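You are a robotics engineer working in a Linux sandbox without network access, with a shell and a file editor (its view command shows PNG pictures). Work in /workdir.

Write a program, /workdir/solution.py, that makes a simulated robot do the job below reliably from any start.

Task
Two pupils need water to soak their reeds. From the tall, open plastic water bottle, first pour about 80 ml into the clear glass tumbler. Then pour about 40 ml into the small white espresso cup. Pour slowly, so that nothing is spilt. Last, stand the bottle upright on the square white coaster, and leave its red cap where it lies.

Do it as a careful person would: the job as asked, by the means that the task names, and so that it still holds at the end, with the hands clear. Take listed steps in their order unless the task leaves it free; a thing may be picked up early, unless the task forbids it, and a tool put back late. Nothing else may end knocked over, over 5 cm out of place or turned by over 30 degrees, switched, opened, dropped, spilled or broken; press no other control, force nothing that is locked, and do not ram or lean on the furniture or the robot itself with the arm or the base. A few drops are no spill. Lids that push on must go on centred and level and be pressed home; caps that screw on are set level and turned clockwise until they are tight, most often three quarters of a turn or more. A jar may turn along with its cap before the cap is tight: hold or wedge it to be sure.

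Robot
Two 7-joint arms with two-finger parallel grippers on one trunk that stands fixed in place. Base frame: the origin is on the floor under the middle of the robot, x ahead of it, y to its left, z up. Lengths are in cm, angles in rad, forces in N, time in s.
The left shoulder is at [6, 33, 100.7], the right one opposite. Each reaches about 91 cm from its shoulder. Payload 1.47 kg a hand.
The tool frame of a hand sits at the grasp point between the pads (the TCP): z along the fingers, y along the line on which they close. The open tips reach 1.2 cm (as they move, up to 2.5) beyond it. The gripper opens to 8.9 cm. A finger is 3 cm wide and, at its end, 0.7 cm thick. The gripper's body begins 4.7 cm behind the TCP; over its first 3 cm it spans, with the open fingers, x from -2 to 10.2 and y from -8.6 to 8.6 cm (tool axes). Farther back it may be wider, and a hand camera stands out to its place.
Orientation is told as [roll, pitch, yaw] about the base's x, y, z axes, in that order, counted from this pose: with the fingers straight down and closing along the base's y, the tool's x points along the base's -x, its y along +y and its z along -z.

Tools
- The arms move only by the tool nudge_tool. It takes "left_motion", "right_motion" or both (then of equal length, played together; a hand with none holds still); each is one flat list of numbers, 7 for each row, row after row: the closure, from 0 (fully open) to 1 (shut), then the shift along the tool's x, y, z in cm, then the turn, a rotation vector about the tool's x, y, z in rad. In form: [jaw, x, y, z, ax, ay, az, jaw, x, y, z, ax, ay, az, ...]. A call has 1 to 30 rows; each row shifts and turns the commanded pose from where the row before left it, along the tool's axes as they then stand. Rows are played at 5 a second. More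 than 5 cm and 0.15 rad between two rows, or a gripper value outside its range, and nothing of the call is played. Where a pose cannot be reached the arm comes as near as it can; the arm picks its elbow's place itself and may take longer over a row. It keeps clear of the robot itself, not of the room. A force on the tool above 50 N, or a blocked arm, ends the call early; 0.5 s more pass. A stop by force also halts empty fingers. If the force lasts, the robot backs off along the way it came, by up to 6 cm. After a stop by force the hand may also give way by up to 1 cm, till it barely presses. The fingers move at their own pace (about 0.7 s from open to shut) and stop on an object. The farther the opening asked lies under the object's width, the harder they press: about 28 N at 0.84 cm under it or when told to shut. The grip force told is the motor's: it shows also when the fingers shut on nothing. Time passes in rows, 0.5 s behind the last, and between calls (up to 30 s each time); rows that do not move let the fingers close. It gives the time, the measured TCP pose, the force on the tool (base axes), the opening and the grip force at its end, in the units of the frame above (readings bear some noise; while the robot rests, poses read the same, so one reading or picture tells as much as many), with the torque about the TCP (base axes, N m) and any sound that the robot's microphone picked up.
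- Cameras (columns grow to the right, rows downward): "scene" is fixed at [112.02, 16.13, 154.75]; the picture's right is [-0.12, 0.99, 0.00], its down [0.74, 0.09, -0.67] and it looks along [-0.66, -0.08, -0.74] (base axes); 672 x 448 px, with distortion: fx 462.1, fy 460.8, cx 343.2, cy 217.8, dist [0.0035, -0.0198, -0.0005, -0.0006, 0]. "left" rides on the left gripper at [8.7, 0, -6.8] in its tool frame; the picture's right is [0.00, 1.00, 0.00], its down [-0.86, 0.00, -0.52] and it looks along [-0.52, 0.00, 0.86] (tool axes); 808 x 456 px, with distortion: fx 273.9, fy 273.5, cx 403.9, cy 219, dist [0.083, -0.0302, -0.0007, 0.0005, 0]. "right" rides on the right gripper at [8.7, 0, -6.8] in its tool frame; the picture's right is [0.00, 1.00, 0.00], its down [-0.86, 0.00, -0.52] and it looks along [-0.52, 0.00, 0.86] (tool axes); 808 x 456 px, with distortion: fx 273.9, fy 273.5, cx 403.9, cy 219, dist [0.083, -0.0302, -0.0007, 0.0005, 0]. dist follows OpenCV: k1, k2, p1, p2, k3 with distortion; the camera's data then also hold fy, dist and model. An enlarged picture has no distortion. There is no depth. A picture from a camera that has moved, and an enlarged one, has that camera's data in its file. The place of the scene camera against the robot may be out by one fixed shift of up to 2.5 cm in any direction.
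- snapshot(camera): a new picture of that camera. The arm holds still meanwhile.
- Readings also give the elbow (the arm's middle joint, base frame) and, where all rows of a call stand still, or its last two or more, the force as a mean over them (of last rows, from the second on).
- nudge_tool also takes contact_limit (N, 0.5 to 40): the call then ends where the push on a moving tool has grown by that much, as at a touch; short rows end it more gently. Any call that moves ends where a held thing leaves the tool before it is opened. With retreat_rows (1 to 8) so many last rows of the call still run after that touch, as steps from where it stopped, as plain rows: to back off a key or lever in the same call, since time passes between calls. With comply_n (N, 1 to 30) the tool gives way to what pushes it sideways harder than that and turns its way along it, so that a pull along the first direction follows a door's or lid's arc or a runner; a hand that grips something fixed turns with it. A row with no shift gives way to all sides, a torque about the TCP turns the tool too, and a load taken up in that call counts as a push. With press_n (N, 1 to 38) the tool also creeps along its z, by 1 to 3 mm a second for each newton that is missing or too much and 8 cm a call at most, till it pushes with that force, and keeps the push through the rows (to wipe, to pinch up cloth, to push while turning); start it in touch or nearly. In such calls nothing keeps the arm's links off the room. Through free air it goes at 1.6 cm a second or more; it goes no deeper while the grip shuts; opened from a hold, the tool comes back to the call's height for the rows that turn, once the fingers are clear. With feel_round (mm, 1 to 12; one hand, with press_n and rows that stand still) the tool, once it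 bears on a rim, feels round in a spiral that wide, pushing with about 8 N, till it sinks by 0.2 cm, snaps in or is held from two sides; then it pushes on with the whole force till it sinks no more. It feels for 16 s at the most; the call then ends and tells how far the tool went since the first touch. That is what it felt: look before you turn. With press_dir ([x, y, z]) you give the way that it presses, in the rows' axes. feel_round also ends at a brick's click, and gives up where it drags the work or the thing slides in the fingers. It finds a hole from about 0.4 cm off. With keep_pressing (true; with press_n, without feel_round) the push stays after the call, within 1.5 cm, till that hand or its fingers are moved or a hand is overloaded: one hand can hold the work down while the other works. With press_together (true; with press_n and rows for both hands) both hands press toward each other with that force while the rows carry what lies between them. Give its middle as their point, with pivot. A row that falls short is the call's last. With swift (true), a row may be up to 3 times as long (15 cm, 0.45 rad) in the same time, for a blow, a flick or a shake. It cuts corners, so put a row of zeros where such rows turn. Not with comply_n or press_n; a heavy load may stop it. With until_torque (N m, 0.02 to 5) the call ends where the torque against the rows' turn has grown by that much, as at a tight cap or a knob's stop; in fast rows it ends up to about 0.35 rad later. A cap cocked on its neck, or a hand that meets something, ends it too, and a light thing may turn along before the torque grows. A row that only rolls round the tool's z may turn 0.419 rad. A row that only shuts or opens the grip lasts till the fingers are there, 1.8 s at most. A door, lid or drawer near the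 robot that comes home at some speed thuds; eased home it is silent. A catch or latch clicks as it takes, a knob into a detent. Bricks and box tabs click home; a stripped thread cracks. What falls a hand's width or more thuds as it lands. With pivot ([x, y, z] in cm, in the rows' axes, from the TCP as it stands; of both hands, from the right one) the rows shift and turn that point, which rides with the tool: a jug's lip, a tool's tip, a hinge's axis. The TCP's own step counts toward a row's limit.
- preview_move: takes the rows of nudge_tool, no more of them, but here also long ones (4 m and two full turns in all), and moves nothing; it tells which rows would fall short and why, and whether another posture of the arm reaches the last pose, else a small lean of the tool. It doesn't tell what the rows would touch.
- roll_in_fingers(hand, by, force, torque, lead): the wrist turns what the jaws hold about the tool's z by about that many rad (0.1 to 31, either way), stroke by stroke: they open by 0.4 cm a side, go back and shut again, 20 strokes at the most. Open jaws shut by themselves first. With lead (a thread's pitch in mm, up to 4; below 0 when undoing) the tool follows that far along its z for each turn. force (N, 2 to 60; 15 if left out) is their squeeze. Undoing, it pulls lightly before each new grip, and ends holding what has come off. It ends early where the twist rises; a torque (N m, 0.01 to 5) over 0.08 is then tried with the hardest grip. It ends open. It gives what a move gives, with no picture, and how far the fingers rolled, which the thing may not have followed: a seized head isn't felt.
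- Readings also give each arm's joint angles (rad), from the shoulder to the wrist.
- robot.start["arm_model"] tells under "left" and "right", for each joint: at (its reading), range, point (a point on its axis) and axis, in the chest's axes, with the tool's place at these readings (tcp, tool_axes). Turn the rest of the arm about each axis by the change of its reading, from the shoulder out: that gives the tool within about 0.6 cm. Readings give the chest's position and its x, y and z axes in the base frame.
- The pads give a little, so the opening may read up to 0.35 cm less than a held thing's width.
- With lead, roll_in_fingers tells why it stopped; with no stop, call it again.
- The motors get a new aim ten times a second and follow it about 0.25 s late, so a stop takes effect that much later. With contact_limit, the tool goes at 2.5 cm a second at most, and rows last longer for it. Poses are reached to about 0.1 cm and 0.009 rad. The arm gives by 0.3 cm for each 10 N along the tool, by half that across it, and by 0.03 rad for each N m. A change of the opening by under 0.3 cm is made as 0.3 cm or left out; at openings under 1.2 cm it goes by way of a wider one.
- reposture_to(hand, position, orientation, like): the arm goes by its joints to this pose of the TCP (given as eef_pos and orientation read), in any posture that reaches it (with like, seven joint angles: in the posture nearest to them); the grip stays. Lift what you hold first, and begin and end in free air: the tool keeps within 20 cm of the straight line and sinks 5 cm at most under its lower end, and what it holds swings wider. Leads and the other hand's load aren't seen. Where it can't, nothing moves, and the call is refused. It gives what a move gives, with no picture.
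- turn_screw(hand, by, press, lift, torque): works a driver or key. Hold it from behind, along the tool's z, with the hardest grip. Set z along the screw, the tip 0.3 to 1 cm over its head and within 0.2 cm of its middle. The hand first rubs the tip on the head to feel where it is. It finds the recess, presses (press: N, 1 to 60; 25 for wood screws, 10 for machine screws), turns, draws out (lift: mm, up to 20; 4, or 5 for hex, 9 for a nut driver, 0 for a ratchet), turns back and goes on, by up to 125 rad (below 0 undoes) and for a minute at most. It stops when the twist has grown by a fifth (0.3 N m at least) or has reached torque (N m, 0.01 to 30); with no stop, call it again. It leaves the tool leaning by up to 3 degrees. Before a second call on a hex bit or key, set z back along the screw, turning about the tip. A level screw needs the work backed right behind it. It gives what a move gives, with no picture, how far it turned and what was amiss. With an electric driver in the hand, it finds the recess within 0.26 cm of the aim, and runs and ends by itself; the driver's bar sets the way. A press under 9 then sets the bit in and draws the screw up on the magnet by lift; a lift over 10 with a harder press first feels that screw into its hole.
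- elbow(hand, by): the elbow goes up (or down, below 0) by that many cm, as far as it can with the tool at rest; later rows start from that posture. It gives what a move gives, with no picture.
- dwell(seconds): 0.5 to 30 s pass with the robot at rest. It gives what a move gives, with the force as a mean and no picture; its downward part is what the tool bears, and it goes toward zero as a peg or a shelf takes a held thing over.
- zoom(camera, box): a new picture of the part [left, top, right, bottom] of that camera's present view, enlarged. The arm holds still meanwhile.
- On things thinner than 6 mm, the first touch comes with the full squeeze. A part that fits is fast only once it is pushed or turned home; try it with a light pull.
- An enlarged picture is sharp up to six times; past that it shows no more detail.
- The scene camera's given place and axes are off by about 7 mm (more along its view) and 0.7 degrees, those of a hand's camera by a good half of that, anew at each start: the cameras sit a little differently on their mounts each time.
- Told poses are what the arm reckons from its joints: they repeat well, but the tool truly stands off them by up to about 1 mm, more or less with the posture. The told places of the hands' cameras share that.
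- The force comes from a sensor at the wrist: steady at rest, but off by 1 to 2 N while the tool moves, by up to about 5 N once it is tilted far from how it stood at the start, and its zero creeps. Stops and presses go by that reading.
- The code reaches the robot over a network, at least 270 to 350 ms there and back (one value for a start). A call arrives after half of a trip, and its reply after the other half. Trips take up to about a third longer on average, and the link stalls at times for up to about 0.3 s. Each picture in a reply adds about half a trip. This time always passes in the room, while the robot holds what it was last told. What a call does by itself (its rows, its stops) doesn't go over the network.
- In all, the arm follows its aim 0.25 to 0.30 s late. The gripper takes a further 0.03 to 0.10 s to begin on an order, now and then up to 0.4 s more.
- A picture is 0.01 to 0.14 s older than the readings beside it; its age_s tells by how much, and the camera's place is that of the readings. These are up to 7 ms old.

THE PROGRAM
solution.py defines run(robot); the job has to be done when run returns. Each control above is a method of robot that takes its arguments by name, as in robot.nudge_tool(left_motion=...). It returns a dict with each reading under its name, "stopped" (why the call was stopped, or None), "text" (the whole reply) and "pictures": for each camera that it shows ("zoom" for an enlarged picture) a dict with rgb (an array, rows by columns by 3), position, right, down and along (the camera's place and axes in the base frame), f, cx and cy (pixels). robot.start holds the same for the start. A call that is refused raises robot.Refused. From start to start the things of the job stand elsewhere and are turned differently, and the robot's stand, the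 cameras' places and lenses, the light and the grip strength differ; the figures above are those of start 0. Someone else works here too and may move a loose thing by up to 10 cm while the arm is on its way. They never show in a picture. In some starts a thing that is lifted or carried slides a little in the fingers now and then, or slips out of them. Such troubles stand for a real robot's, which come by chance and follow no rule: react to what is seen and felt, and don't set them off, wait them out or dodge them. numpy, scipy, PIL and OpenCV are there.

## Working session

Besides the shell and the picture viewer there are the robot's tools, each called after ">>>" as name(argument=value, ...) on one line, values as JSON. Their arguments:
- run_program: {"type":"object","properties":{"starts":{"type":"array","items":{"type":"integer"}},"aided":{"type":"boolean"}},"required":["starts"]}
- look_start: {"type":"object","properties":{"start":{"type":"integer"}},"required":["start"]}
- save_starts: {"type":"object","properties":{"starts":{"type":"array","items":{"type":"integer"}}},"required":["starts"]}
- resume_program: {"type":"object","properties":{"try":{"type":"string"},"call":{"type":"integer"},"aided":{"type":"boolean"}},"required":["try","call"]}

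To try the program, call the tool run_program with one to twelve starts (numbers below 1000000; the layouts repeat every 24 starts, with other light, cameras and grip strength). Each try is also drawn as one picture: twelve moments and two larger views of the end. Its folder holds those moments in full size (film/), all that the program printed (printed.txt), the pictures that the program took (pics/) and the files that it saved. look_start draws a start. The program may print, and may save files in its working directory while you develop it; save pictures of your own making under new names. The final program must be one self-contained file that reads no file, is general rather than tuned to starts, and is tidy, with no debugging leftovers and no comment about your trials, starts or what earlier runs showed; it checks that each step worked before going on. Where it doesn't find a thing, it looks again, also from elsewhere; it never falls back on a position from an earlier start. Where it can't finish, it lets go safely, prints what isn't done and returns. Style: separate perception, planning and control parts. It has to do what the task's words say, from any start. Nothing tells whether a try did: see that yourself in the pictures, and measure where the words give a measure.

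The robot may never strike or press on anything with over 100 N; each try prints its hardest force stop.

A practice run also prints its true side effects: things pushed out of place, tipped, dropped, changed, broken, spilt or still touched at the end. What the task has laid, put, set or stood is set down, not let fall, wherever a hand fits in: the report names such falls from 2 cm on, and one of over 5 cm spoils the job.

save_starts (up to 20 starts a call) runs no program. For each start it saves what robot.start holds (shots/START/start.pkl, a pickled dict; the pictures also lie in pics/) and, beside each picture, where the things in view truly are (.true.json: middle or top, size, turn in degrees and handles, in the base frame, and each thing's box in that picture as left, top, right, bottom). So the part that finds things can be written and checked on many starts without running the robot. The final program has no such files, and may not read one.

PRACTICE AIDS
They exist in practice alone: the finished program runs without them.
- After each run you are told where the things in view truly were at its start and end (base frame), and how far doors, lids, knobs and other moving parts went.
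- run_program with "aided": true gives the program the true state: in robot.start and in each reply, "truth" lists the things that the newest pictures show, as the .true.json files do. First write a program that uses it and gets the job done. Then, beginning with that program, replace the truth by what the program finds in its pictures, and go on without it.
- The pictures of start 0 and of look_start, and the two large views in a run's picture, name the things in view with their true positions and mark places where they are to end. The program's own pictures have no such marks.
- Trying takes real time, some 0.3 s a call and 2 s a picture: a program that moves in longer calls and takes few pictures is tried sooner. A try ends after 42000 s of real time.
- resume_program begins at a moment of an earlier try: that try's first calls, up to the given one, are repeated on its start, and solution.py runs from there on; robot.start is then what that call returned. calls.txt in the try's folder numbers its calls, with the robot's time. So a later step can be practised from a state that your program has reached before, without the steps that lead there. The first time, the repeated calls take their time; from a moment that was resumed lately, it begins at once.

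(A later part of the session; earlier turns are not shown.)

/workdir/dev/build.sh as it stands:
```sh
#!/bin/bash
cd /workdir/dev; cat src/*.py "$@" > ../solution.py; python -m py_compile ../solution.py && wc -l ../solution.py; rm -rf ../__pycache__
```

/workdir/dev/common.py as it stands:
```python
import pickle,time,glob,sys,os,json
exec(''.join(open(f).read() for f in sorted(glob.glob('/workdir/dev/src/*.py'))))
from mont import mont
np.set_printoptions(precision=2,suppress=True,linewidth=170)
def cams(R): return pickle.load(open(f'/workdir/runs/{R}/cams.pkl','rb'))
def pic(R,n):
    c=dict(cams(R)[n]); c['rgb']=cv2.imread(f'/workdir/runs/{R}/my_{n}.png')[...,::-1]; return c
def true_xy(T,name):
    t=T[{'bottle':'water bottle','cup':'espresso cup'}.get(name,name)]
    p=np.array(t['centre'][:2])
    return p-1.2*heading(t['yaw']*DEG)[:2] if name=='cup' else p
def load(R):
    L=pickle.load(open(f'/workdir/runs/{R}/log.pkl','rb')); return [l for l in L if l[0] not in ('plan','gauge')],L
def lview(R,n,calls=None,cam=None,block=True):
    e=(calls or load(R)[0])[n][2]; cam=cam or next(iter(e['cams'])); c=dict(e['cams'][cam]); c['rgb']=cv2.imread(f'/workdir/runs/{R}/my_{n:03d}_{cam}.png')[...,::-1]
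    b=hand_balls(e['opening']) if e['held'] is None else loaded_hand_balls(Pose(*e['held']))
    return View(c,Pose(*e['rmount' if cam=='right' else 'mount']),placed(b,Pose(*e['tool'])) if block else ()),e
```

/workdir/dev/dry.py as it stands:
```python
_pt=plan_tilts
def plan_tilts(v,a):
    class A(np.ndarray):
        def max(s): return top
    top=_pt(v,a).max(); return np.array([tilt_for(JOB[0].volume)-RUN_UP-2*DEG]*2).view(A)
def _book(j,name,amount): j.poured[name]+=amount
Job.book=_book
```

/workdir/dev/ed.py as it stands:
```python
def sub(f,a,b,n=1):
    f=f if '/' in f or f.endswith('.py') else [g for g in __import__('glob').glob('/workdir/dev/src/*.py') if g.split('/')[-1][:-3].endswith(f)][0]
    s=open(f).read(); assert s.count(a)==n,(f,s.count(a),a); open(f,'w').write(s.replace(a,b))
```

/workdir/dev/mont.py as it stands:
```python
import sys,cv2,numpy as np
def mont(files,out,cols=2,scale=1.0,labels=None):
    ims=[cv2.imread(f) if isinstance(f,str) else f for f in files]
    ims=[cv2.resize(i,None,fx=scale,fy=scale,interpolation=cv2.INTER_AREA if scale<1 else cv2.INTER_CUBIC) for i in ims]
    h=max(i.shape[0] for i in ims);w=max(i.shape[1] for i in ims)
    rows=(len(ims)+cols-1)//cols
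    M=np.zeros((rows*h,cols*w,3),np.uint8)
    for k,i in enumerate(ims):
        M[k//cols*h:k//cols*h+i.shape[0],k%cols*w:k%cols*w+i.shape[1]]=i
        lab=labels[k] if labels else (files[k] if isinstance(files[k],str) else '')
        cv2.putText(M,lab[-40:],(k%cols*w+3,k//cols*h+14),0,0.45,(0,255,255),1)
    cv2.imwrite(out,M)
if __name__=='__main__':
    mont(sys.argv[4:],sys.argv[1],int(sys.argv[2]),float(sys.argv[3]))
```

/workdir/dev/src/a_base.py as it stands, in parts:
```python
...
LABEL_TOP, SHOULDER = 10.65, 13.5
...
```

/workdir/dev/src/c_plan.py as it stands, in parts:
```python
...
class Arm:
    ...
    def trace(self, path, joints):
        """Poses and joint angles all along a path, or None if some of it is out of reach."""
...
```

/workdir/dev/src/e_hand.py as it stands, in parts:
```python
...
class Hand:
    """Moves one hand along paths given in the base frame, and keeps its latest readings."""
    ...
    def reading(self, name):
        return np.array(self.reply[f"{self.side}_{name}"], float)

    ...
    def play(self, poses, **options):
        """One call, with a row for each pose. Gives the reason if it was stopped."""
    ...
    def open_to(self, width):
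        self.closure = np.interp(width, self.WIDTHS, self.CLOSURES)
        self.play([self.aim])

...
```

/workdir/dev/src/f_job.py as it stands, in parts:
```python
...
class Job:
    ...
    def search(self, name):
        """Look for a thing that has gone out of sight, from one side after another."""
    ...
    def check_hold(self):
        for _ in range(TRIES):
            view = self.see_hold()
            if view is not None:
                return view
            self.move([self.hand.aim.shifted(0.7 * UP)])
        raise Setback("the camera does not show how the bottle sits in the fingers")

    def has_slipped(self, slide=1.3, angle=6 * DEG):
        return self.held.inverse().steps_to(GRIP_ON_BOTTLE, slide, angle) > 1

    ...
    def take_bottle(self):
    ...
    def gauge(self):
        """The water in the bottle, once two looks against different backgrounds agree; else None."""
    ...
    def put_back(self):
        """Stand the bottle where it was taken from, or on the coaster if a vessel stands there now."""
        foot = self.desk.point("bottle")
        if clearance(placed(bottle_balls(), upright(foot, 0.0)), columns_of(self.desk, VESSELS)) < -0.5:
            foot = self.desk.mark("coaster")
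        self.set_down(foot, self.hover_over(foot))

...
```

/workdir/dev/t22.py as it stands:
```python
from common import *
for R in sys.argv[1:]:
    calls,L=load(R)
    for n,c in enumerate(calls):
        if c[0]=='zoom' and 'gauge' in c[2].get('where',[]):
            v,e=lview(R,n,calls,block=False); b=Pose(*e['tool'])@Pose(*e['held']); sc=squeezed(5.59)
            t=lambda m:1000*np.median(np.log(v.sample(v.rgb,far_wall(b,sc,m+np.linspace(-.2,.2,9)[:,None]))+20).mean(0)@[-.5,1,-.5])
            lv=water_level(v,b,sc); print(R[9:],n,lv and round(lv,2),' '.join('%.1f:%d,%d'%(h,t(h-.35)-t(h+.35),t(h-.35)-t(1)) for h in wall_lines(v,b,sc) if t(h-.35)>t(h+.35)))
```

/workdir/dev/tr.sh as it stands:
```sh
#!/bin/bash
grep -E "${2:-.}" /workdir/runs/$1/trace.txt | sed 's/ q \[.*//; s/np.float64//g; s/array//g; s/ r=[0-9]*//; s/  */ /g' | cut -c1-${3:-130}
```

View /workdir/dev/m1.png

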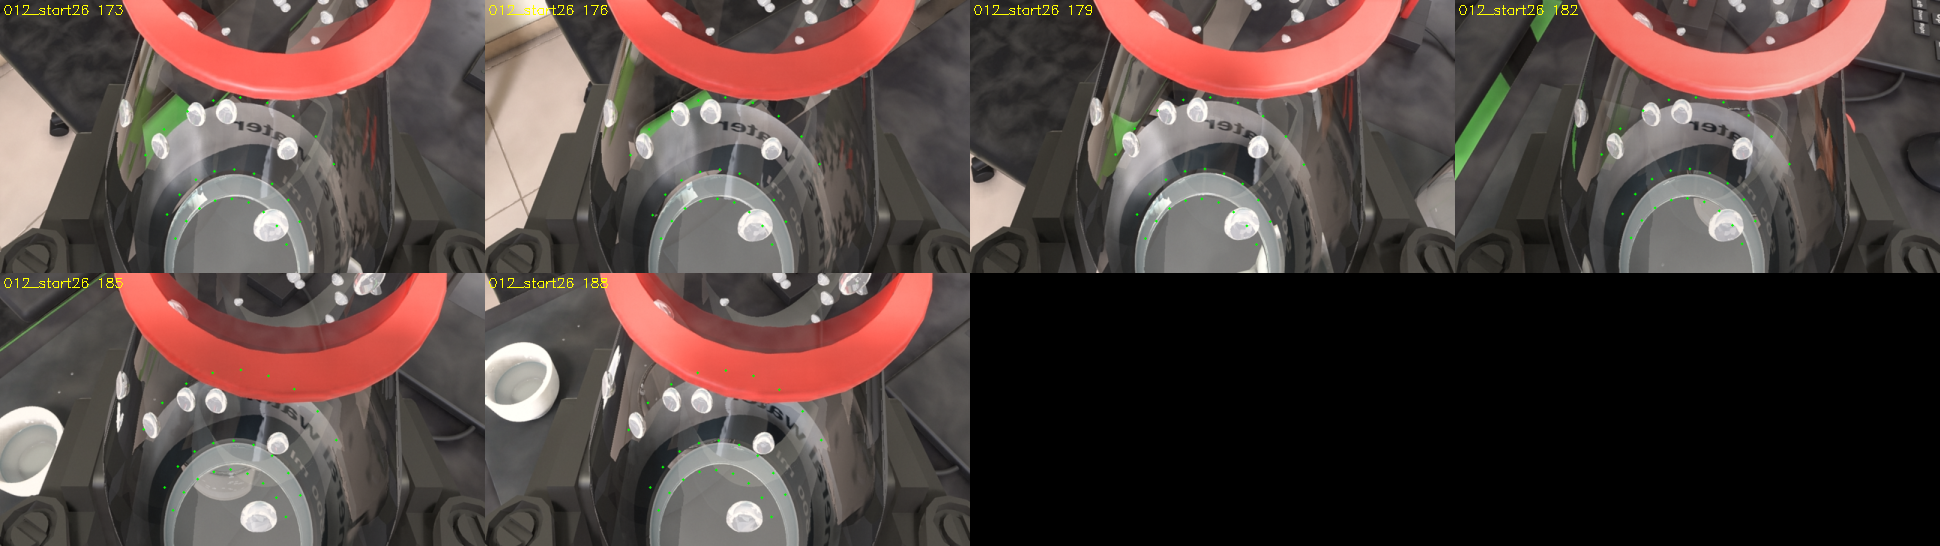

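```bash
cd /workdir/dev && cat > slips.py <<'E'
import re,sys,glob,numpy as np
for f in sorted(sum((glob.glob(f'/workdir/runs/{a}*/trace.txt') for a in sys.argv[1:]),[])):
    last=None; ev=[]; F=[]; T=0
    for l in open(f):
        if ' width ' in l: last=(0,0,float(re.search(r't=([\d.]+)',l)[1]))
        m=re.search(r't=([\d.]+).* hold \[(.*?)\] \[(.*?)\] (\S+) (\S+)',l)
        if m and last:
            t=float(m[1]); z=float(m[2].split()[2]); a=float(m[3].split()[1]); F.append(float(m[5]))
            if abs(z-last[0])>0.25 or abs(a-last[1])>1.2: ev.append((round(z-last[0],1),round(a-last[1])))
            T+=t-last[2]; last=(z,a,t)
    if F: print(f.split('/')[3],'F %.1f'%np.mean(F),'T %d'%T,ev)
E
python slips.py 009 010 011 012
```

```text
009_start1 F 11.0 T 156 [(-0.1, -4), (-0.6, -2)]
009_start5 F 12.2 T 224 [(-0.2, -10), (-0.3, 0), (-0.8, -6), (-0.0, -4), (-0.6, -3), (-0.2, -5), (-0.6, -1)]
009_start6 F 15.3 T 157 []
010_start0 F 13.7 T 121 []
010_start10 F 12.5 T 177 [(-0.1, -3), (-0.1, -4), (-0.0, -3), (-0.3, 0), (-0.2, -2), (-0.6, -1)]
010_start11 F 10.9 T 53 [(-0.1, -6), (-0.4, -10), (0.1, -4)]
010_start7 F 17.8 T 122 []
010_start8 F 13.0 T 120 []
010_start9 F 11.5 T 118 []
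011_start11 F 11.0 T 69 [(-0.2, -22)]
011_start26 F 13.9 T 157 [(-0.1, -20), (-0.6, -4), (-0.3, -2), (-1.5, -6)]
011_start27 F 12.4 T 177 [(0.0, -4), (-0.4, -2), (-0.4, -2), (-1.7, -9), (-2.5, -12), (-0.3, -2), (-0.2, -1)]
011_start33 F 17.4 T 134 []
012_start11 F 11.5 T 117 []
012_start26 F 13.9 T 223 [(-0.3, -21), (-0.3, -2), (-0.0, -4), (-0.3, 0), (-0.0, -5)]
012_start27 F 12.5 T 156 [(-0.6, -3), (-0.1, -3), (-0.3, -6), (-0.6, -6)]
012_start3 F 15.7 T 167 []
012_start4 F 10.7 T 304 [(-0.2, -7), (-0.2, -4), (-0.2, -5), (-0.1, -6), (-0.9, -5), (-0.3, -13), (-1.3, -8), (-1.2, -4), (-0.4, -5), (-1.1, -10), (-0.1, -4), (0.1, -8), (-0.1, 2), (-0.5, -1), (-0.4, -1)]
012_start5 F 12.3 T 207 [(-0.3, 0), (-0.8, -25), (-0.2, -5), (-0.0, -3), (-0.4, -6), (-0.8, -2), (0.0, -4)]
```

```bash
cd /workdir/dev && python - <<'E'
from ed import sub
sub('job','''        for width in (6.6, 6.1, 5.6, 5.1):
            self.hand.open_to(width)
''','''        self.hand.squeeze(GRIP_FORCE)
''')
sub('hand','''    def reposture(self''','''    def squeeze(self, force):
        """Close step by step until the grip has that force."""
        for width in np.arange(6.5, 3.9, -0.35):
            self.open_to(width)
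            if self.reading("gripper_force") > force:
                break

    def reposture(self''')
sub('job','''TRIES = 4
''','''GRIP_FORCE = 19.0       # firm, yet gentle on the thin plastic
TRIES, REGRIPS = 4, 10
''')
sub('job','''        view = self.check_hold()
        for _ in range(TRIES):
            if not self.has_slipped():
                break
            self.put_back()
            self.take_bottle()
            view = self.check_hold()
        return view
''','''        view = self.check_hold()
        for _ in range(REGRIPS):
            if not self.has_slipped():
                break
            self.take_anew()
            view = self.check_hold()
        return view
''')
sub('job','''    def ensure_good_hold(self):''','''    def take_anew(self):
        self.put_back()
        self.take_bottle()

    def ensure_good_hold(self):''')
sub('job','''        for _ in range(TRIES):
            stance = self.line_up''','''        for _ in range(REGRIPS):
            stance = self.line_up''')
sub('job','''        left = self.gauge()
''','''        left = self.gauge()
        if left is None:
            self.take_anew()
            left = self.gauge()
''')
sub('see2','''    """The heights of the edges that run all across the bottle's far wall."""''','''    """The heights of the edges that run all across the bottle's far wall, the clearest first."""''')
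sub('see2','''    return [heights[k + brighter_below[k:k + 21].argmax(), 0] for k in np.flatnonzero(is_line[10:-10])]''',
'''    peaks = sorted(10 + np.flatnonzero(is_line[10:-10]), key=lambda k: -unbroken[k])
    return [heights[k - 10 + brighter_below[k - 10:k + 11].argmax(), 0] for k in peaks]''')
sub('see2','''    mark = min(lines, key=lambda height: abs(height - LABEL_TOP))
    if mark > level and abs(mark - LABEL_TOP) < 0.5:
''','''    mark = next((height for height in lines if abs(height - LABEL_TOP) < 0.5 and height > level), None)
    if mark is not None:
''')
E
python t22.py 012_start26 012_start11 012_start5; ./build.sh logwrap.py dry.py
```

```text
26 39 8.3 10.4:0,-9 8.0:28,15 8.8:0,-11
26 42 8.26 10.5:10,-11 8.1:30,16
26 100 None 6.1:19,8
26 140 6.44 6.1:13,12 10.4:2,-13
26 143 6.43 10.4:0,-18 6.1:15,14
26 156 5.51 5.2:17,6 10.4:5,-19
26 159 5.52 5.1:12,7 10.4:5,-17
26 173 4.23 10.3:0,-12 3.8:12,0
26 176 4.14 3.7:21,4 10.3:5,-15 10.7:5,-19
26 179 4.29 3.9:8,3
26 182 4.14 10.3:10,-21 3.6:7,3
26 185 None 
26 188 None 
11 39 9.98 10.4:9,-12 9.7:35,22
11 42 9.98 10.4:10,-13 9.8:35,21
11 56 7.36 7.3:43,25
11 59 7.37 10.5:0,-14 7.2:35,19
11 74 6.11 10.5:1,-15 5.9:30,21
11 77 6.12 5.8:25,20
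5 39 7.89 10.4:1,-16 7.6:44,17
5 42 7.87 10.5:8,-15 7.7:46,18
5 174 5.3 5.0:19,11 10.4:2,-19
5 177 5.31 5.1:19,13 10.5:3,-19
5 234 3.88 3.5:34,5
5 237 3.9 10.5:5,-25 3.6:36,6
1517 ../solution.py
```

>>> run_program(starts=[4,5,26,27], aided=true)

```text
start 4: the program ran to its end; ended at 204 s after 92 calls; force stops 0; side effects: none; picture: runs/013_start4/film.png
truly, at the start (base frame, cm): water bottle middle [69.9, 1.8, 85.6], turned 135.0 degrees; tumbler middle [90.9, 20.3, 79.9], turned 132.0 degrees; espresso cup middle [81.1, 12.5, 78.1], turned 169.0 degrees; coaster middle [47.4, -4.1, 75.1], turned -45.0 degrees; cork phone stand middle [60.8, -9.2, 81.6], turned 60.0 degrees; glasses case middle [62.6, 10.9, 76.8], turned 53.0 degrees
truly, at the end (base frame, cm): water bottle middle [47.4, -4.4, 85.9], turned 132.0 degrees; tumbler middle [90.9, 20.3, 79.9], turned 132.0 degrees; espresso cup middle [81.1, 12.5, 78.1], turned 169.0 degrees; coaster middle [47.4, -4.1, 75.1], turned -45.0 degrees; cork phone stand middle [60.8, -9.2, 81.6], turned 60.0 degrees; glasses case middle [62.6, 10.9, 76.8], turned 53.0 degrees; computer mouse middle [73.5, -10.6, 76.8], turned 145.0 degrees
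truly, parts that move: black laptop print key slides from 0 (shut) to 2 (open) mm: -0 at the start, -0 to -0 on the way, -0 at the end; black laptop backup key slides from 0 (shut) to 2 (open) mm: -0 at the start, -0 to -0 on the way, -0 at the end; black laptop send key slides from 0 (shut) to 2 (open) mm: -0 at the start, -0 to -0 on the way, -0 at the end; black laptop end key slides from 0 (shut) to 2 (open) mm: -0 at the start, -0 to -0 on the way, -0 at the end; black laptop power button slides from 0 (shut) to 2 (open) mm: -0 at the start, -0 to -0 on the way, -0 at the end; black laptop right key slides from 0 (shut) to 2 (open) mm: -0 at the start, -0 to -0 on the way, -0 at the end; black laptop down key slides from 0 (shut) to 2 (open) mm: -0 at the start, -0 to -0 on the way, -0 at the end; black laptop delete key slides from 0 (shut) to 2 (open) mm: -0 at the start, -0 to -0 on the way, -0 at the end
Done: 80 ml into the tumbler (80 ml poured).
Done: 40 ml into the cup (40 ml poured).
Done: the bottle stood on the coaster.
real 530 sim 203.0

start 5: the program ran to its end; ended at 212 s after 94 calls; force stops 0; side effects: none; picture: runs/013_start5/film.png
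truly, at the start (base frame, cm): water bottle middle [66.0, -3.3, 85.6], turned -21.0 degrees; tumbler middle [72.7, 17.4, 79.9], turned 77.0 degrees; espresso cup middle [90.2, 19.4, 78.1], turned -153.0 degrees; coaster middle [50.2, -2.8, 75.1], turned 57.0 degrees; cork phone stand middle [57.3, -12.7, 81.6], turned 60.0 degrees; glasses case middle [59.0, 7.4, 76.8], turned 53.0 degrees
truly, at the end (base frame, cm): water bottle middle [50.0, -2.9, 85.9], turned -8.0 degrees; tumbler middle [72.7, 17.4, 79.9], turned 77.0 degrees; espresso cup middle [90.2, 19.4, 78.1], turned -153.0 degrees; coaster middle [50.2, -2.8, 75.1], turned 57.0 degrees; cork phone stand middle [57.3, -12.7, 81.6], turned 60.0 degrees; glasses case middle [59.0, 7.4, 76.8], turned 53.0 degrees; computer mouse middle [70.0, -14.2, 76.8], turned 145.0 degrees
truly, parts that move: black laptop print key slides from 0 (shut) to 2 (open) mm: -0 at the start, -0 to -0 on the way, -0 at the end; black laptop backup key slides from 0 (shut) to 2 (open) mm: -0 at the start, -0 to -0 on the way, -0 at the end; black laptop power button slides from 0 (shut) to 2 (open) mm: -0 at the start, -0 to -0 on the way, -0 at the end; black laptop send key slides from 0 (shut) to 2 (open) mm: -0 at the start, -0 to -0 on the way, -0 at the end; black laptop end key slides from 0 (shut) to 2 (open) mm: -0 at the start, -0 to -0 on the way, -0 at the end; black laptop right key slides from 0 (shut) to 2 (open) mm: -0 at the start, -0 to -0 on the way, -0 at the end; black laptop delete key slides from 0 (shut) to 2 (open) mm: -0 at the start, -0 to -0 on the way, -0 at the end; gaming chair left armrest slides from 0 (shut) to 70 (open) mm: -0 at the start, -0 to -0 on the way, -0 at the end
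Done: 80 ml into the tumbler (80 ml poured).
Done: 40 ml into the cup (40 ml poured).
Done: the bottle stood on the coaster.
real 476 sim 211.1

start 26: the program ran to its end; ended at 265 s after 148 calls; force stops 0; side effects: water bottle broken; picture: runs/013_start26/film.png
truly, at the start (base frame, cm): water bottle middle [74.6, -1.5, 85.6], turned 18.0 degrees; tumbler middle [85.3, 5.9, 79.9], turned 14.0 degrees; espresso cup middle [85.8, 22.4, 78.1], turned 83.0 degrees; coaster middle [50.1, -8.1, 75.1], turned 51.0 degrees; cork phone stand middle [64.3, -12.7, 81.6], turned 60.0 degrees
truly, at the end (base frame, cm): water bottle middle [72.5, -1.6, 85.6], turned 10.0 degrees; tumbler middle [85.3, 5.9, 79.9], turned 14.0 degrees; espresso cup middle [85.8, 22.4, 78.1], turned 83.0 degrees; coaster middle [50.1, -8.1, 75.1], turned 51.0 degrees; glasses case middle [66.1, 7.4, 76.8], turned 53.0 degrees; cork phone stand middle [64.3, -12.7, 81.6], turned 60.0 degrees; computer mouse middle [77.1, -14.2, 76.8], turned 145.0 degrees; bottle cap middle [85.6, -6.4, 75.8], turned 45.0 degrees; mouse mat middle [87.7, 15.5, 75.1], turned 45.0 degrees
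truly, parts that move: black laptop end key slides from 0 (shut) to 2 (open) mm: -0 at the start, -0 to -0 on the way, -0 at the end; black laptop send key slides from 0 (shut) to 2 (open) mm: -0 at the start, -0 to -0 on the way, -0 at the end; black laptop backup key slides from 0 (shut) to 2 (open) mm: -0 at the start, -0 to -0 on the way, -0 at the end; black laptop print key slides from 0 (shut) to 2 (open) mm: -0 at the start, -0 to -0 on the way, -0 at the end; black laptop power button slides from 0 (shut) to 2 (open) mm: -0 at the start, -0 to -0 on the way, -0 at the end; black laptop right key slides from 0 (shut) to 2 (open) mm: -0 at the start, -0 to -0 on the way, -0 at the end; black laptop down key slides from 0 (shut) to 2 (open) mm: -0 at the start, -0 to -0 on the way, -0 at the end; black laptop up key slides from 0 (shut) to 2 (open) mm: -0 at the start, -0 to -0 on the way, -0 at the end
Setback: the bottle slipped out of the fingers.
Cannot finish: could not get the fingers round the bottle.
NOT done: 80 ml into the tumbler (0 ml poured).
NOT done: 40 ml into the cup (0 ml poured).
NOT done: the bottle stood on the coaster.
real 517 sim 264.8

start 27: the program ran to its end; ended at 551 s after 279 calls; force stops 0; side effects: water bottle broken; picture: runs/013_start27/film.png
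truly, at the start (base frame, cm): water bottle middle [64.4, -1.1, 85.6], turned 7.0 degrees; tumbler middle [81.5, 20.3, 79.9], turned -57.0 degrees; espresso cup middle [70.2, 16.5, 78.1], turned -45.0 degrees; coaster middle [50.2, -2.8, 75.1], turned 57.0 degrees; glasses case middle [59.0, 7.4, 76.8], turned 53.0 degrees; cork phone stand middle [57.3, -12.7, 81.6], turned 60.0 degrees
truly, at the end (base frame, cm): water bottle middle [50.2, -2.8, 85.9], turned 10.0 degrees; tumbler middle [81.5, 20.3, 79.9], turned -57.0 degrees; espresso cup middle [70.2, 16.5, 78.1], turned -45.0 degrees; coaster middle [50.2, -2.8, 75.1], turned 57.0 degrees; cork phone stand middle [57.3, -12.7, 81.6], turned 60.0 degrees; glasses case middle [59.0, 7.4, 76.8], turned 53.0 degrees; computer mouse middle [70.0, -14.2, 76.8], turned 145.0 degrees
truly, parts that move: black laptop print key slides from 0 (shut) to 2 (open) mm: -0 at the start, -0 to -0 on the way, -0 at the end; black laptop backup key slides from 0 (shut) to 2 (open) mm: -0 at the start, -0 to -0 on the way, -0 at the end; black laptop power button slides from 0 (shut) to 2 (open) mm: -0 at the start, -0 to -0 on the way, -0 at the end; black laptop send key slides from 0 (shut) to 2 (open) mm: -0 at the start, -0 to -0 on the way, -0 at the end; black laptop end key slides from 0 (shut) to 2 (open) mm: -0 at the start, -0 to -0 on the way, -0 at the end; black laptop right key slides from 0 (shut) to 2 (open) mm: -0 at the start, -0 to -0 on the way, -0 at the end; black laptop delete key slides from 0 (shut) to 2 (open) mm: -0 at the start, -0 to -0 on the way, -0 at the end; gaming chair left armrest slides from 0 (shut) to 70 (open) mm: -0 at the start, -0 to -0 on the way, -0 at the end
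Setback: the water level in the bottle cannot be read.
Done: 80 ml into the tumbler (80 ml poured).
Done: 40 ml into the cup (40 ml poured).
Done: the bottle stood on the coaster.
real 1480 sim 550.5
```

```bash
cd /workdir/dev && python slips.py 013; cat > gf.py <<'E'
from common import *
for R in sys.argv[1:]:
    calls,L=load(R); print(R); cur=[]; mx=0
    for n,(name,k,e) in enumerate(calls):
        if 'left_gripper_force' in e: mx=max(mx,e['left_gripper_force'])
        if name=='nudge_tool' and len(k.get('left_motion',[]))==7 and e['where'][-1]=='take_bottle':
            w=np.interp(k['left_motion'][0],Hand.CLOSURES[::-1],Hand.WIDTHS[::-1])
            if w<8: cur.append('%.2f>%.2f/%.1f'%(w,e['left_opening'],e['left_gripper_force']))
        elif cur and name=='nudge_tool': print('  #%d'%n,' '.join(cur),'then %.2f/%.1f'%(e['left_opening'],e['left_gripper_force'])); cur=[]
    print('  max',mx)
E
python gf.py 013_start4 013_start5 013_start26 013_start27 010_start7 011_start33 012_start3 012_start11;  ./tr.sh 013_start26 "hold|width|SOUND|STOP|MOVED|ring None" 150; ./tr.sh 013_start27 "hold|width|SOUND|MOVED|level|lines" 150 | sed 's/ err.*//' | head -50
```

```text
013_start26 F 19.7 T 20 [(-0.8, -9), (-0.6, -14), (-0.3, 0)]
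013_start27 F 19.7 T 222 [(-0.2, -6), (-0.7, -3), (0.0, -3)]
013_start4 F 20.9 T 94 []
013_start5 F 17.6 T 98 [(-0.1, -4), (-0.3, -2)]
013_start4
  #38 6.50>6.48/0.2 6.15>6.19/0.0 5.80>5.87/2.0 5.45>5.69/6.0 5.10>5.51/12.0 4.75>5.44/16.4 4.40>5.18/21.1 then 5.18/20.9
  max 21.8
013_start5
  #39 6.50>6.49/0.1 6.15>6.19/0.1 5.80>5.92/4.3 5.45>5.71/9.5 5.10>5.65/12.9 4.75>5.56/17.9 4.40>5.56/18.5 4.05>5.56/17.5 then 5.56/17.6
  max 18.7
013_start26
  #34 6.50>6.52/0.5 6.15>6.20/0.5 5.80>5.72/21.2 then 5.96/2.4
  #68 6.50>6.52/0.1 6.15>6.24/0.8 5.80>6.00/3.8 5.45>5.68/7.2 5.10>5.52/15.3 4.75>5.32/20.3 then 5.32/19.8
  #108 6.50>6.56/0.0 6.15>6.16/0.3 5.80>5.88/0.2 5.45>5.60/5.9 5.10>5.40/9.5 4.75>5.28/15.8 4.40>5.12/21.6 then 5.04/23.0
  max 23.0
013_start27
  #38 6.50>6.48/0.0 6.15>6.21/0.0 5.80>5.89/1.5 5.45>5.64/7.5 5.10>5.48/12.3 4.75>5.40/17.1 4.40>5.05/24.0 then 5.08/18.3
  #106 6.50>6.56/0.1 6.15>6.16/0.1 5.80>5.83/0.1 5.45>5.59/4.0 5.10>5.37/10.0 4.75>5.24/15.3 4.40>5.08/22.8 then 5.08/23.0
  #193 6.50>6.51/0.1 6.15>6.21/0.0 5.80>5.81/0.0 5.45>5.56/3.4 5.10>5.40/9.3 4.75>5.24/15.3 4.40>5.08/22.8 then 5.08/22.8
  #261 6.50>6.56/0.0 6.15>6.16/0.1 5.80>5.83/0.0 5.45>5.56/2.3 5.10>5.37/8.3 4.75>5.21/14.9 4.40>5.08/23.4 then 5.05/23.5
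  max 24.0
010_start7
  #35 6.60>6.60/0.1 6.10>6.12/0.6 5.60>5.85/7.5 5.10>5.60/17.7 then 5.60/17.0
  max 18.5
011_start33
  #38 6.60>6.60/0.0 6.10>6.12/0.5 5.60>5.80/7.5 5.10>5.56/17.4 then 5.56/16.9
  #86 6.60>6.60/0.1 6.10>6.12/0.6 5.60>5.80/7.2 5.10>5.52/17.4 then 5.52/17.1
  max 18.2
012_start3
  #35 6.60>6.60/0.1 6.10>6.12/0.2 5.60>5.84/4.6 5.10>5.53/15.9 then 5.53/15.3
  max 16.4
012_start11
  #35 6.60>6.61/0.0 6.10>6.08/0.0 5.60>5.83/5.5 5.10>5.60/11.0 then 5.60/11.4
  max 12.1
#33 t=83.1 width 5.62 5.72
#34 t=85.3 STOPPED stopped in row 4 (left hand): the held thing left the tool; the commanded pose is now the measured one
#35 t=86.4 STOPPED stopped in row 1 (left hand): the held thing left the tool; the commanded pose is now the measured one
#67 t=134.1 width 5.345000000000001 5.32
#69 t=136.8 hold [ 0.25 -0.2 -0.04] [0.31 0.03 0.1 ] 5.32 19.8 err [-0.04 -0.12 0.35]
#71 t=140.9 hold [-0.19 -0.26 -0.81] [ 0.08 -9.19 0.18] 5.28 15.5 err [-0.18 -0.11 0.4 ]
#73 t=143.9 hold [-0.21 -0.19 -0.85] [ 0.06 -9.14 0.17] 5.28 15.1 err [-0.27 -0.07 0.38]
#76 t=154.7 STOPPED stopped in row 18 (left hand): the force on the tool changed by as much as was asked; the commanded pose now lies on the row's lin
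#107 t=198.8 width 5.37 5.12
#109 t=202.0 hold [ 0.5 0.05 -0.58] [ 2.31 -13.65 0.38] 5.04 23.0 err [ 0.63 -0.33 0.33]
#111 t=206.7 hold [ 0.68 0.1 -0.89] [ 2.5 -13.98 0.4 ] 4.96 22.6 err [ 0.81 -0.22 0.12]
#113 t=209.5 hold [ 0.71 0.08 -0.85] [ 2.46 -14. 0.4 ] 4.96 22.3 err [ 0.76 -0.36 0.11]
#116 t=220.2 STOPPED stopped in row 17 (left hand): the force on the tool changed by as much as was asked; the commanded pose now lies on the row's li
#118 t=223.8 MOVED water bottle [73.6, -1.7, 85.8] [73.1, -1.5, 85.7] hand [74.01 -1.86 87.79]
#121 t=229.6 MOVED water bottle [73.0, -1.6, 85.7] [72.5, -1.6, 85.6] hand [74.02 -1.9 87.8 ]
#131 t=242.5 ring None
#138 t=251.2 ring None
#145 t=259.7 ring None
#37 t=92.8 width 5.1499999999999995 5.05
#39 t=95.5 hold [ 0.05 0.04 -0.09] [0.24 0.21 0.08] 5.08 18.3
#41 t=99.8 hold [ 0.11 0.04 -0.09] [0.21 0.1 0.08] 5.08 17.5
#42 t=99.8 lines [10.44 2.12 8.12]
#42 t=99.8 level ((8.38), (239.7))
#44 t=104.3 hold [ 0.05 -0.04 -0.08] [0.13 0.32 0.08] 5.08 18.2
#45 t=104.3 lines [10.5 2.3 8.2 8.98]
#45 t=104.3 level ((8.38), (239.8))
#48 t=118.5 hold [ 0.09 0.04 -0.04] [0.17 0.05 0.08] 5.08 18.0
#50 t=122.5 hold [ 0.08 0.04 -0.05] [0.19 0.08 0.08] 5.08 18.1
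#52 t=126.6 hold [ 0.06 0.01 -0.24] [ 0.09 -6.41 0.09] 5.08 18.0
#55 t=136.5 hold [ 0.09 -0.04 -0.24] [-0.1 -6.46 0.08] 5.08 17.7
#57 t=143.3 hold [-0.06 -0. -0.89] [ 0.03 -9.4 0.09] 5.08 17.5
#105 t=222.9 width 5.43 5.08
#107 t=225.8 hold [ 0.18 -0.02 -0. ] [-0.05 0.3 0.18] 5.08 23.0
#109 t=230.1 hold [ 0.16 -0.06 -0.01] [-0.06 0.19 0.18] 5.08 23.2
#112 t=241.9 hold [ 0.17 -0.02 -0.01] [0.04 0.21 0.18] 5.08 22.9
#114 t=246.1 hold [0.17 0. 0.04] [0. 0.22 0.18] 5.08 23.2
#116 t=250.1 hold [ 0.15 0.06 -0.02] [0.17 0.17 0.18] 5.08 23.2
#119 t=255.3 hold [ 0.19 -0.01 0. ] [0.01 0.21 0.18] 5.08 23.2
#121 t=262.6 hold [0.23 0.03 0.01] [-0. 0.14 0.18] 5.08 23.0
#122 t=262.6 lines [10.04 7.72 1.5 ]
#122 t=262.6 level None
#124 t=268.4 hold [ 0.06 0.01 -0. ] [-0.08 -0.01 0.18] 5.13 18.5
#125 t=268.4 lines [10.18 7.86 1.78]
#125 t=268.4 level ((8.44), (241.5))
#127 t=273.5 hold [ 0.07 -0.02 -0.05] [-0.04 0.04 0.18] 5.13 18.7
#128 t=273.5 lines [10.22 7.94 1.94]
#128 t=273.5 level ((8.47), (242.3))
#130 t=283.8 hold [-0.04 0.06 -0.03] [ 0.16 -0.99 0.19] 5.05 16.8
#132 t=288.5 hold [-0. 0.02 -0.07] [ 0.19 -0.97 0.19] 5.05 16.8
#134 t=292.2 hold [ 0. -0.02 -0.04] [ 0.28 -0.92 0.2 ] 5.05 16.2
#137 t=296.9 hold [-0.02 0. -0.09] [ 0.17 -1.04 0.19] 5.05 16.7
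#139 t=304.3 hold [ 0.04 0.01 -0.08] [-0.2 -4.42 0.21] 5.05 16.5
#140 t=304.3 lines [10.02 7.38]
#140 t=304.3 level None
#142 t=309.5 hold [-0.03 0.02 -0.18] [ 0.3 -4.61 0.24] 5.05 16.1
#143 t=309.5 lines [10.04 7.56 1.08]
#143 t=309.5 level None
#145 t=314.9 hold [-0.01 0.01 -0.18] [ 0.17 -4.56 0.23] 5.05 16.4
#146 t=314.9 lines [10.08 7.62 1.06]
#146 t=314.9 level None
#148 t=319.1 hold [-0.02 0.01 -0.12] [ 0.31 -4.59 0.24] 5.05 16.8
#149 t=319.1 lines [10.04 7.58]
#149 t=319.1 level None
#151 t=324.3 hold [-0. 0.03 -0.17] [ 0.26 -4.53 0.24] 5.05 16.4
#152 t=324.3 lines [10.06 7.6 ]
#152 t=324.3 level None
#154 t=328.8 hold [-0.03 0.01 -0.13] [ 0.28 -4.64 0.24] 5.05 16.6
#155 t=328.8 lines [10.06 7.62]
```

```bash
cd /workdir/dev && python gf.py 012_start26 012_start4 012_start27 012_start5 010_start0 010_start8 010_start9 010_start10 009_start6 009_start1; python - <<'E'
from ed import sub
sub('hand','''        for width in np.arange(6.5, 3.9, -0.35):
            self.open_to(width)
            if''','''        for width in np.arange(6.52, 4.5, -0.31):
            self.open_to(width)
            self.play([self.aim])
            if''')
sub('job','GRIP_FORCE = 19.0       # firm, yet gentle on the thin plastic','GRIP_FORCE = 9.0        # at least; the thin plastic would be crushed by twice as much')
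E
echo 'GRIP_FORCE=4.5' > weak.py; ./build.sh logwrap.py dry.py weak.py
```

```text
012_start26
  #35 6.60>6.60/0.0 6.10>6.12/1.0 5.60>5.80/6.4 5.10>5.55/13.6 then 5.55/13.2
  #83 6.60>6.60/0.0 6.10>6.12/0.4 5.60>5.76/3.7 5.10>5.48/11.7 then 5.45/11.9
  #136 6.60>6.60/0.1 6.10>6.12/0.2 5.60>5.80/5.9 5.10>5.55/16.3 then 5.55/15.8
  max 16.3
012_start4
  #35 6.60>6.59/0.2 6.10>6.08/0.0 5.60>5.76/4.4 5.10>5.51/12.0 then 5.51/11.8
  #83 6.60>6.59/0.1 6.10>6.08/0.2 5.60>5.72/4.0 5.10>5.44/11.5 then 5.44/11.4
  #130 6.60>6.70/0.0 6.10>6.16/0.0 5.60>5.72/3.8 5.10>5.47/9.9 then 5.47/11.4
  #177 6.60>6.59/0.0 6.10>6.08/0.2 5.60>5.72/3.6 5.10>5.44/11.6 then 5.44/11.5
  #214 6.60>6.55/0.2 6.10>6.08/0.1 5.60>5.72/4.0 5.10>5.47/10.7 then 5.47/9.1
  #264 6.60>6.59/0.0 6.10>6.08/0.0 5.60>5.72/3.6 5.10>5.44/11.1 then 5.44/11.4
  #318 6.60>6.70/0.0 6.10>6.16/0.0 5.60>5.72/3.5 5.10>5.47/9.6 then 5.47/9.3
  max 12.2
012_start27
  #35 6.60>6.59/0.0 6.10>6.08/0.0 5.60>5.75/4.2 5.10>5.51/12.1 then 5.48/11.7
  #89 6.60>6.64/0.0 6.10>6.16/0.1 5.60>5.75/3.2 5.10>5.48/13.1 then 5.48/13.0
  #126 6.60>6.59/0.1 6.10>6.08/0.1 5.60>5.75/4.0 5.10>5.48/12.3 then 5.48/11.7
  #182 6.60>6.59/0.0 6.10>6.13/0.2 5.60>5.81/6.6 5.10>5.56/16.0 then 5.56/16.2
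  max 16.2
012_start5
  #35 6.60>6.59/0.0 6.10>6.11/0.5 5.60>5.84/6.8 5.10>5.61/15.4 then 5.61/15.0
  #83 6.60>6.59/0.0 6.10>6.09/0.0 5.60>5.75/4.3 5.10>5.48/12.2 then 5.48/12.3
  #133 6.60>6.59/0.1 6.10>6.11/0.0 5.60>5.75/4.0 5.10>5.52/10.8 then 5.52/10.7
  #170 6.60>6.68/0.1 6.10>6.15/0.0 5.60>5.71/4.9 5.10>5.48/11.8 then 5.48/12.6
  #230 6.60>6.59/0.1 6.10>6.11/0.0 5.60>5.80/6.6 5.10>5.61/13.2 then 5.61/12.3
  max 15.4
010_start0
  #35 6.60>6.60/0.1 6.10>6.12/0.1 5.60>5.76/6.6 5.10>5.56/13.7 then 5.56/14.2
  max 14.2
010_start8
  #35 6.60>6.60/0.2 6.10>6.08/0.2 5.60>5.83/5.4 5.10>5.61/13.8 then 5.55/13.0
  max 13.8
010_start9
  #35 6.60>6.60/0.0 6.10>6.09/0.1 5.60>5.75/4.5 5.10>5.47/12.5 then 5.47/11.3
  max 12.5
010_start10
  #35 6.60>6.59/0.1 6.10>6.12/0.5 5.60>5.80/7.2 5.10>5.56/14.3 then 5.52/14.4
  #120 6.60>6.68/0.1 6.10>6.16/0.4 5.60>5.75/3.8 5.10>5.45/13.4 then 5.45/13.8
  max 14.6
009_start6
  #35 6.60>6.60/0.0 6.10>6.12/0.8 5.60>5.83/6.2 5.10>5.59/15.5 then 5.59/15.3
  max 16.0
009_start1
  #35 6.60>6.60/0.0 6.10>6.11/0.1 5.60>5.78/4.4 5.10>5.51/11.9 then 5.51/12.3
  max 12.3
1519 ../solution.py
```

>>> run_program(starts=[0,7,9,11], aided=true)

```text
start 0: the program ran to its end; ended at 300 s after 144 calls; force stops 0; side effects: none; picture: runs/014_start0/film.png
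truly, at the start (base frame, cm): water bottle middle [64.2, 3.0, 85.6], turned 117.0 degrees; tumbler middle [85.3, 23.5, 79.9], turned 139.0 degrees; espresso cup middle [68.3, 16.8, 78.1], turned 133.0 degrees; coaster middle [46.7, 0.7, 75.1], turned 57.0 degrees; cork phone stand middle [53.7, -9.2, 81.6], turned 60.0 degrees; glasses case middle [55.5, 11.0, 76.8], turned 53.0 degrees
truly, at the end (base frame, cm): water bottle middle [46.7, 0.6, 85.9], turned 112.0 degrees; tumbler middle [85.3, 23.5, 79.9], turned 139.0 degrees; espresso cup middle [68.3, 16.8, 78.1], turned 133.0 degrees; coaster middle [46.7, 0.7, 75.1], turned 57.0 degrees; cork phone stand middle [53.7, -9.2, 81.6], turned 60.0 degrees; glasses case middle [55.5, 11.0, 76.8], turned 53.0 degrees; computer mouse middle [66.5, -10.6, 76.8], turned 145.0 degrees
truly, parts that move: black laptop print key slides from 0 (shut) to 2 (open) mm: -0 at the start, -0 to -0 on the way, -0 at the end; black laptop backup key slides from 0 (shut) to 2 (open) mm: -0 at the start, -0 to -0 on the way, -0 at the end; black laptop power button slides from 0 (shut) to 2 (open) mm: -0 at the start, -0 to -0 on the way, -0 at the end; black laptop send key slides from 0 (shut) to 2 (open) mm: -0 at the start, -0 to -0 on the way, -0 at the end; black laptop end key slides from 0 (shut) to 2 (open) mm: -0 at the start, -0 to -0 on the way, -0 at the end; black laptop right key slides from 0 (shut) to 2 (open) mm: -0 at the start, -0 to -0 on the way, -0 at the end; black laptop lid turns from 0 (shut) to 130 (open) degrees: 101 at the start, 101 to 101 on the way, 101 at the end; black laptop delete key slides from 0 (shut) to 2 (open) mm: -0 at the start, -0 to -0 on the way, -0 at the end
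Done: 80 ml into the tumbler (80 ml poured).
Done: 40 ml into the cup (40 ml poured).
Done: the bottle stood on the coaster.
real 639 sim 299.7

start 7: the program ran to its end; ended at 378 s after 188 calls; force stops 0; side effects: none; picture: runs/014_start7/film.png
truly, at the start (base frame, cm): water bottle middle [79.8, -1.5, 85.6], turned -27.0 degrees; tumbler middle [85.0, 9.3, 79.9], turned -34.0 degrees; espresso cup middle [87.7, 26.1, 78.1], turned -92.0 degrees; coaster middle [57.3, -2.8, 75.1], turned 57.0 degrees; cork phone stand middle [64.3, -12.7, 81.6], turned 60.0 degrees
truly, at the end (base frame, cm): water bottle middle [57.2, -3.0, 85.9], turned -51.0 degrees; tumbler middle [85.0, 9.3, 79.9], turned -34.0 degrees; espresso cup middle [87.7, 26.1, 78.1], turned -92.0 degrees; coaster middle [57.3, -2.8, 75.1], turned 57.0 degrees; cork phone stand middle [64.3, -12.7, 81.6], turned 60.0 degrees; glasses case middle [66.1, 7.4, 76.8], turned 53.0 degrees; computer mouse middle [77.1, -14.2, 76.8], turned 145.0 degrees
truly, parts that move: black laptop end key slides from 0 (shut) to 2 (open) mm: -0 at the start, -0 to -0 on the way, -0 at the end; black laptop send key slides from 0 (shut) to 2 (open) mm: -0 at the start, -0 to -0 on the way, -0 at the end; black laptop backup key slides from 0 (shut) to 2 (open) mm: -0 at the start, -0 to -0 on the way, -0 at the end; black laptop print key slides from 0 (shut) to 2 (open) mm: -0 at the start, -0 to -0 on the way, -0 at the end; black laptop right key slides from 0 (shut) to 2 (open) mm: -0 at the start, -0 to -0 on the way, -0 at the end; black laptop power button slides from 0 (shut) to 2 (open) mm: -0 at the start, -0 to -0 on the way, -0 at the end; black laptop down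 key slides from 0 (shut) to 2 (open) mm: -0 at the start, -0 to -0 on the way, -0 at the end; gaming chair left armrest slides from 0 (shut) to 70 (open) mm: -0 at the start, -0 to -0 on the way, -0 at the end
Done: 80 ml into the tumbler (80 ml poured).
Done: 40 ml into the cup (40 ml poured).
Done: the bottle stood on the coaster.
real 787 sim 377.5

start 9: the program ran to its end; ended at 147 s after 60 calls; force stops 0; side effects: none; picture: runs/014_start9/film.png
truly, at the start (base frame, cm): water bottle middle [68.9, -8.5, 85.6], turned 116.0 degrees; tumbler middle [88.5, 9.2, 79.9], turned -161.0 degrees; espresso cup middle [86.8, 22.5, 78.1], turned 39.0 degrees; coaster middle [53.7, -6.4, 75.1], turned 57.0 degrees; cork phone stand middle [60.8, -16.3, 81.6], turned 60.0 degrees
truly, at the end (base frame, cm): water bottle middle [68.9, -8.6, 85.6], turned 113.0 degrees; tumbler middle [88.5, 9.2, 79.9], turned -161.0 degrees; espresso cup middle [86.8, 22.5, 78.1], turned 39.0 degrees; coaster middle [53.7, -6.4, 75.1], turned 57.0 degrees; glasses case middle [62.6, 3.9, 76.8], turned 53.0 degrees; cork phone stand middle [60.8, -16.3, 81.6], turned 60.0 degrees; bottle cap middle [82.0, -9.9, 75.8], turned 45.0 degrees; computer mouse middle [73.5, -17.7, 76.8], turned 145.0 degrees; mouse mat middle [84.1, 12.0, 75.1], turned 45.0 degrees; usb hub cord middle [89.0, -11.7, 75.3]; black laptop end key middle [82.8, -25.4, 76.7], slid to -0.0 (shut 0.0, open 0.2); black laptop send key middle [81.4, -26.8, 76.7], slid to -0.0 (shut 0.0, open 0.2); black laptop backup key middle [80.0, -28.2, 76.7], slid to -0.0 (shut 0.0, open 0.2); black laptop print key middle [78.6, -29.6, 76.7], slid to -0.0 (shut 0.0, open 0.2); black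 laptop right key middle [86.0, -25.8, 76.7], slid to -0.0 (shut 0.0, open 0.2); black laptop power button middle [76.8, -31.4, 76.7], slid to -0.0 (shut 0.0, open 0.2)
truly, parts that move: black laptop end key slides from 0 (shut) to 2 (open) mm: -0 at the start, -0 to -0 on the way, -0 at the end; black laptop send key slides from 0 (shut) to 2 (open) mm: -0 at the start, -0 to -0 on the way, -0 at the end; black laptop backup key slides from 0 (shut) to 2 (open) mm: -0 at the start, -0 to -0 on the way, -0 at the end; black laptop right key slides from 0 (shut) to 2 (open) mm: -0 at the start, -0 to -0 on the way, -0 at the end; black laptop print key slides from 0 (shut) to 2 (open) mm: -0 at the start, -0 to -0 on the way, -0 at the end; black laptop power button slides from 0 (shut) to 2 (open) mm: -0 at the start, -0 to -0 on the way, -0 at the end; black laptop down key slides from 0 (shut) to 2 (open) mm: -0 at the start, -0 to -0 on the way, -0 at the end
Cannot finish: the left arm was stopped: stopped in row 16 (left hand): the held thing left the tool; the commanded pose is now the measured one.
NOT done: 80 ml into the tumbler (0 ml poured).
NOT done: 40 ml into the cup (0 ml poured).
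NOT done: the bottle stood on the coaster.
real 315 sim 147.2

start 11: the program ran to its end; ended at 372 s after 190 calls; force stops 0; side effects: none; picture: runs/014_start11/film.png
truly, at the start (base frame, cm): water bottle middle [69.1, 2.9, 85.6], turned -123.0 degrees; tumbler middle [87.8, 20.8, 79.9], turned 57.0 degrees; espresso cup middle [75.7, 13.1, 78.1], turned -146.0 degrees; coaster middle [47.2, -3.7, 75.1], turned 131.0 degrees; cork phone stand middle [57.3, -12.7, 81.6], turned 60.0 degrees; glasses case middle [59.0, 7.4, 76.8], turned 53.0 degrees
truly, at the end (base frame, cm): water bottle middle [47.1, -3.8, 85.9], turned -139.0 degrees; tumbler middle [87.8, 20.8, 79.9], turned 57.0 degrees; espresso cup middle [75.7, 13.1, 78.1], turned -146.0 degrees; coaster middle [47.2, -3.7, 75.1], turned 131.0 degrees; cork phone stand middle [57.3, -12.7, 81.6], turned 60.0 degrees; glasses case middle [59.0, 7.4, 76.8], turned 53.0 degrees; computer mouse middle [70.0, -14.2, 76.8], turned 145.0 degrees
truly, parts that move: black laptop print key slides from 0 (shut) to 2 (open) mm: -0 at the start, -0 to -0 on the way, -0 at the end; black laptop backup key slides from 0 (shut) to 2 (open) mm: -0 at the start, -0 to -0 on the way, -0 at the end; black laptop power button slides from 0 (shut) to 2 (open) mm: -0 at the start, -0 to -0 on the way, -0 at the end; black laptop send key slides from 0 (shut) to 2 (open) mm: -0 at the start, -0 to -0 on the way, -0 at the end; black laptop end key slides from 0 (shut) to 2 (open) mm: -0 at the start, -0 to -0 on the way, -0 at the end; black laptop right key slides from 0 (shut) to 2 (open) mm: -0 at the start, -0 to -0 on the way, -0 at the end; black laptop delete key slides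 from 0 (shut) to 2 (open) mm: -0 at the start, -0 to -0 on the way, -0 at the end; gaming chair left armrest slides from 0 (shut) to 70 (open) mm: -0 at the start, -0 to -0 on the way, -0 at the end
Done: 80 ml into the tumbler (80 ml poured).
Done: 40 ml into the cup (40 ml poured).
Done: the bottle stood on the coaster.
real 895 sim 371.5
```

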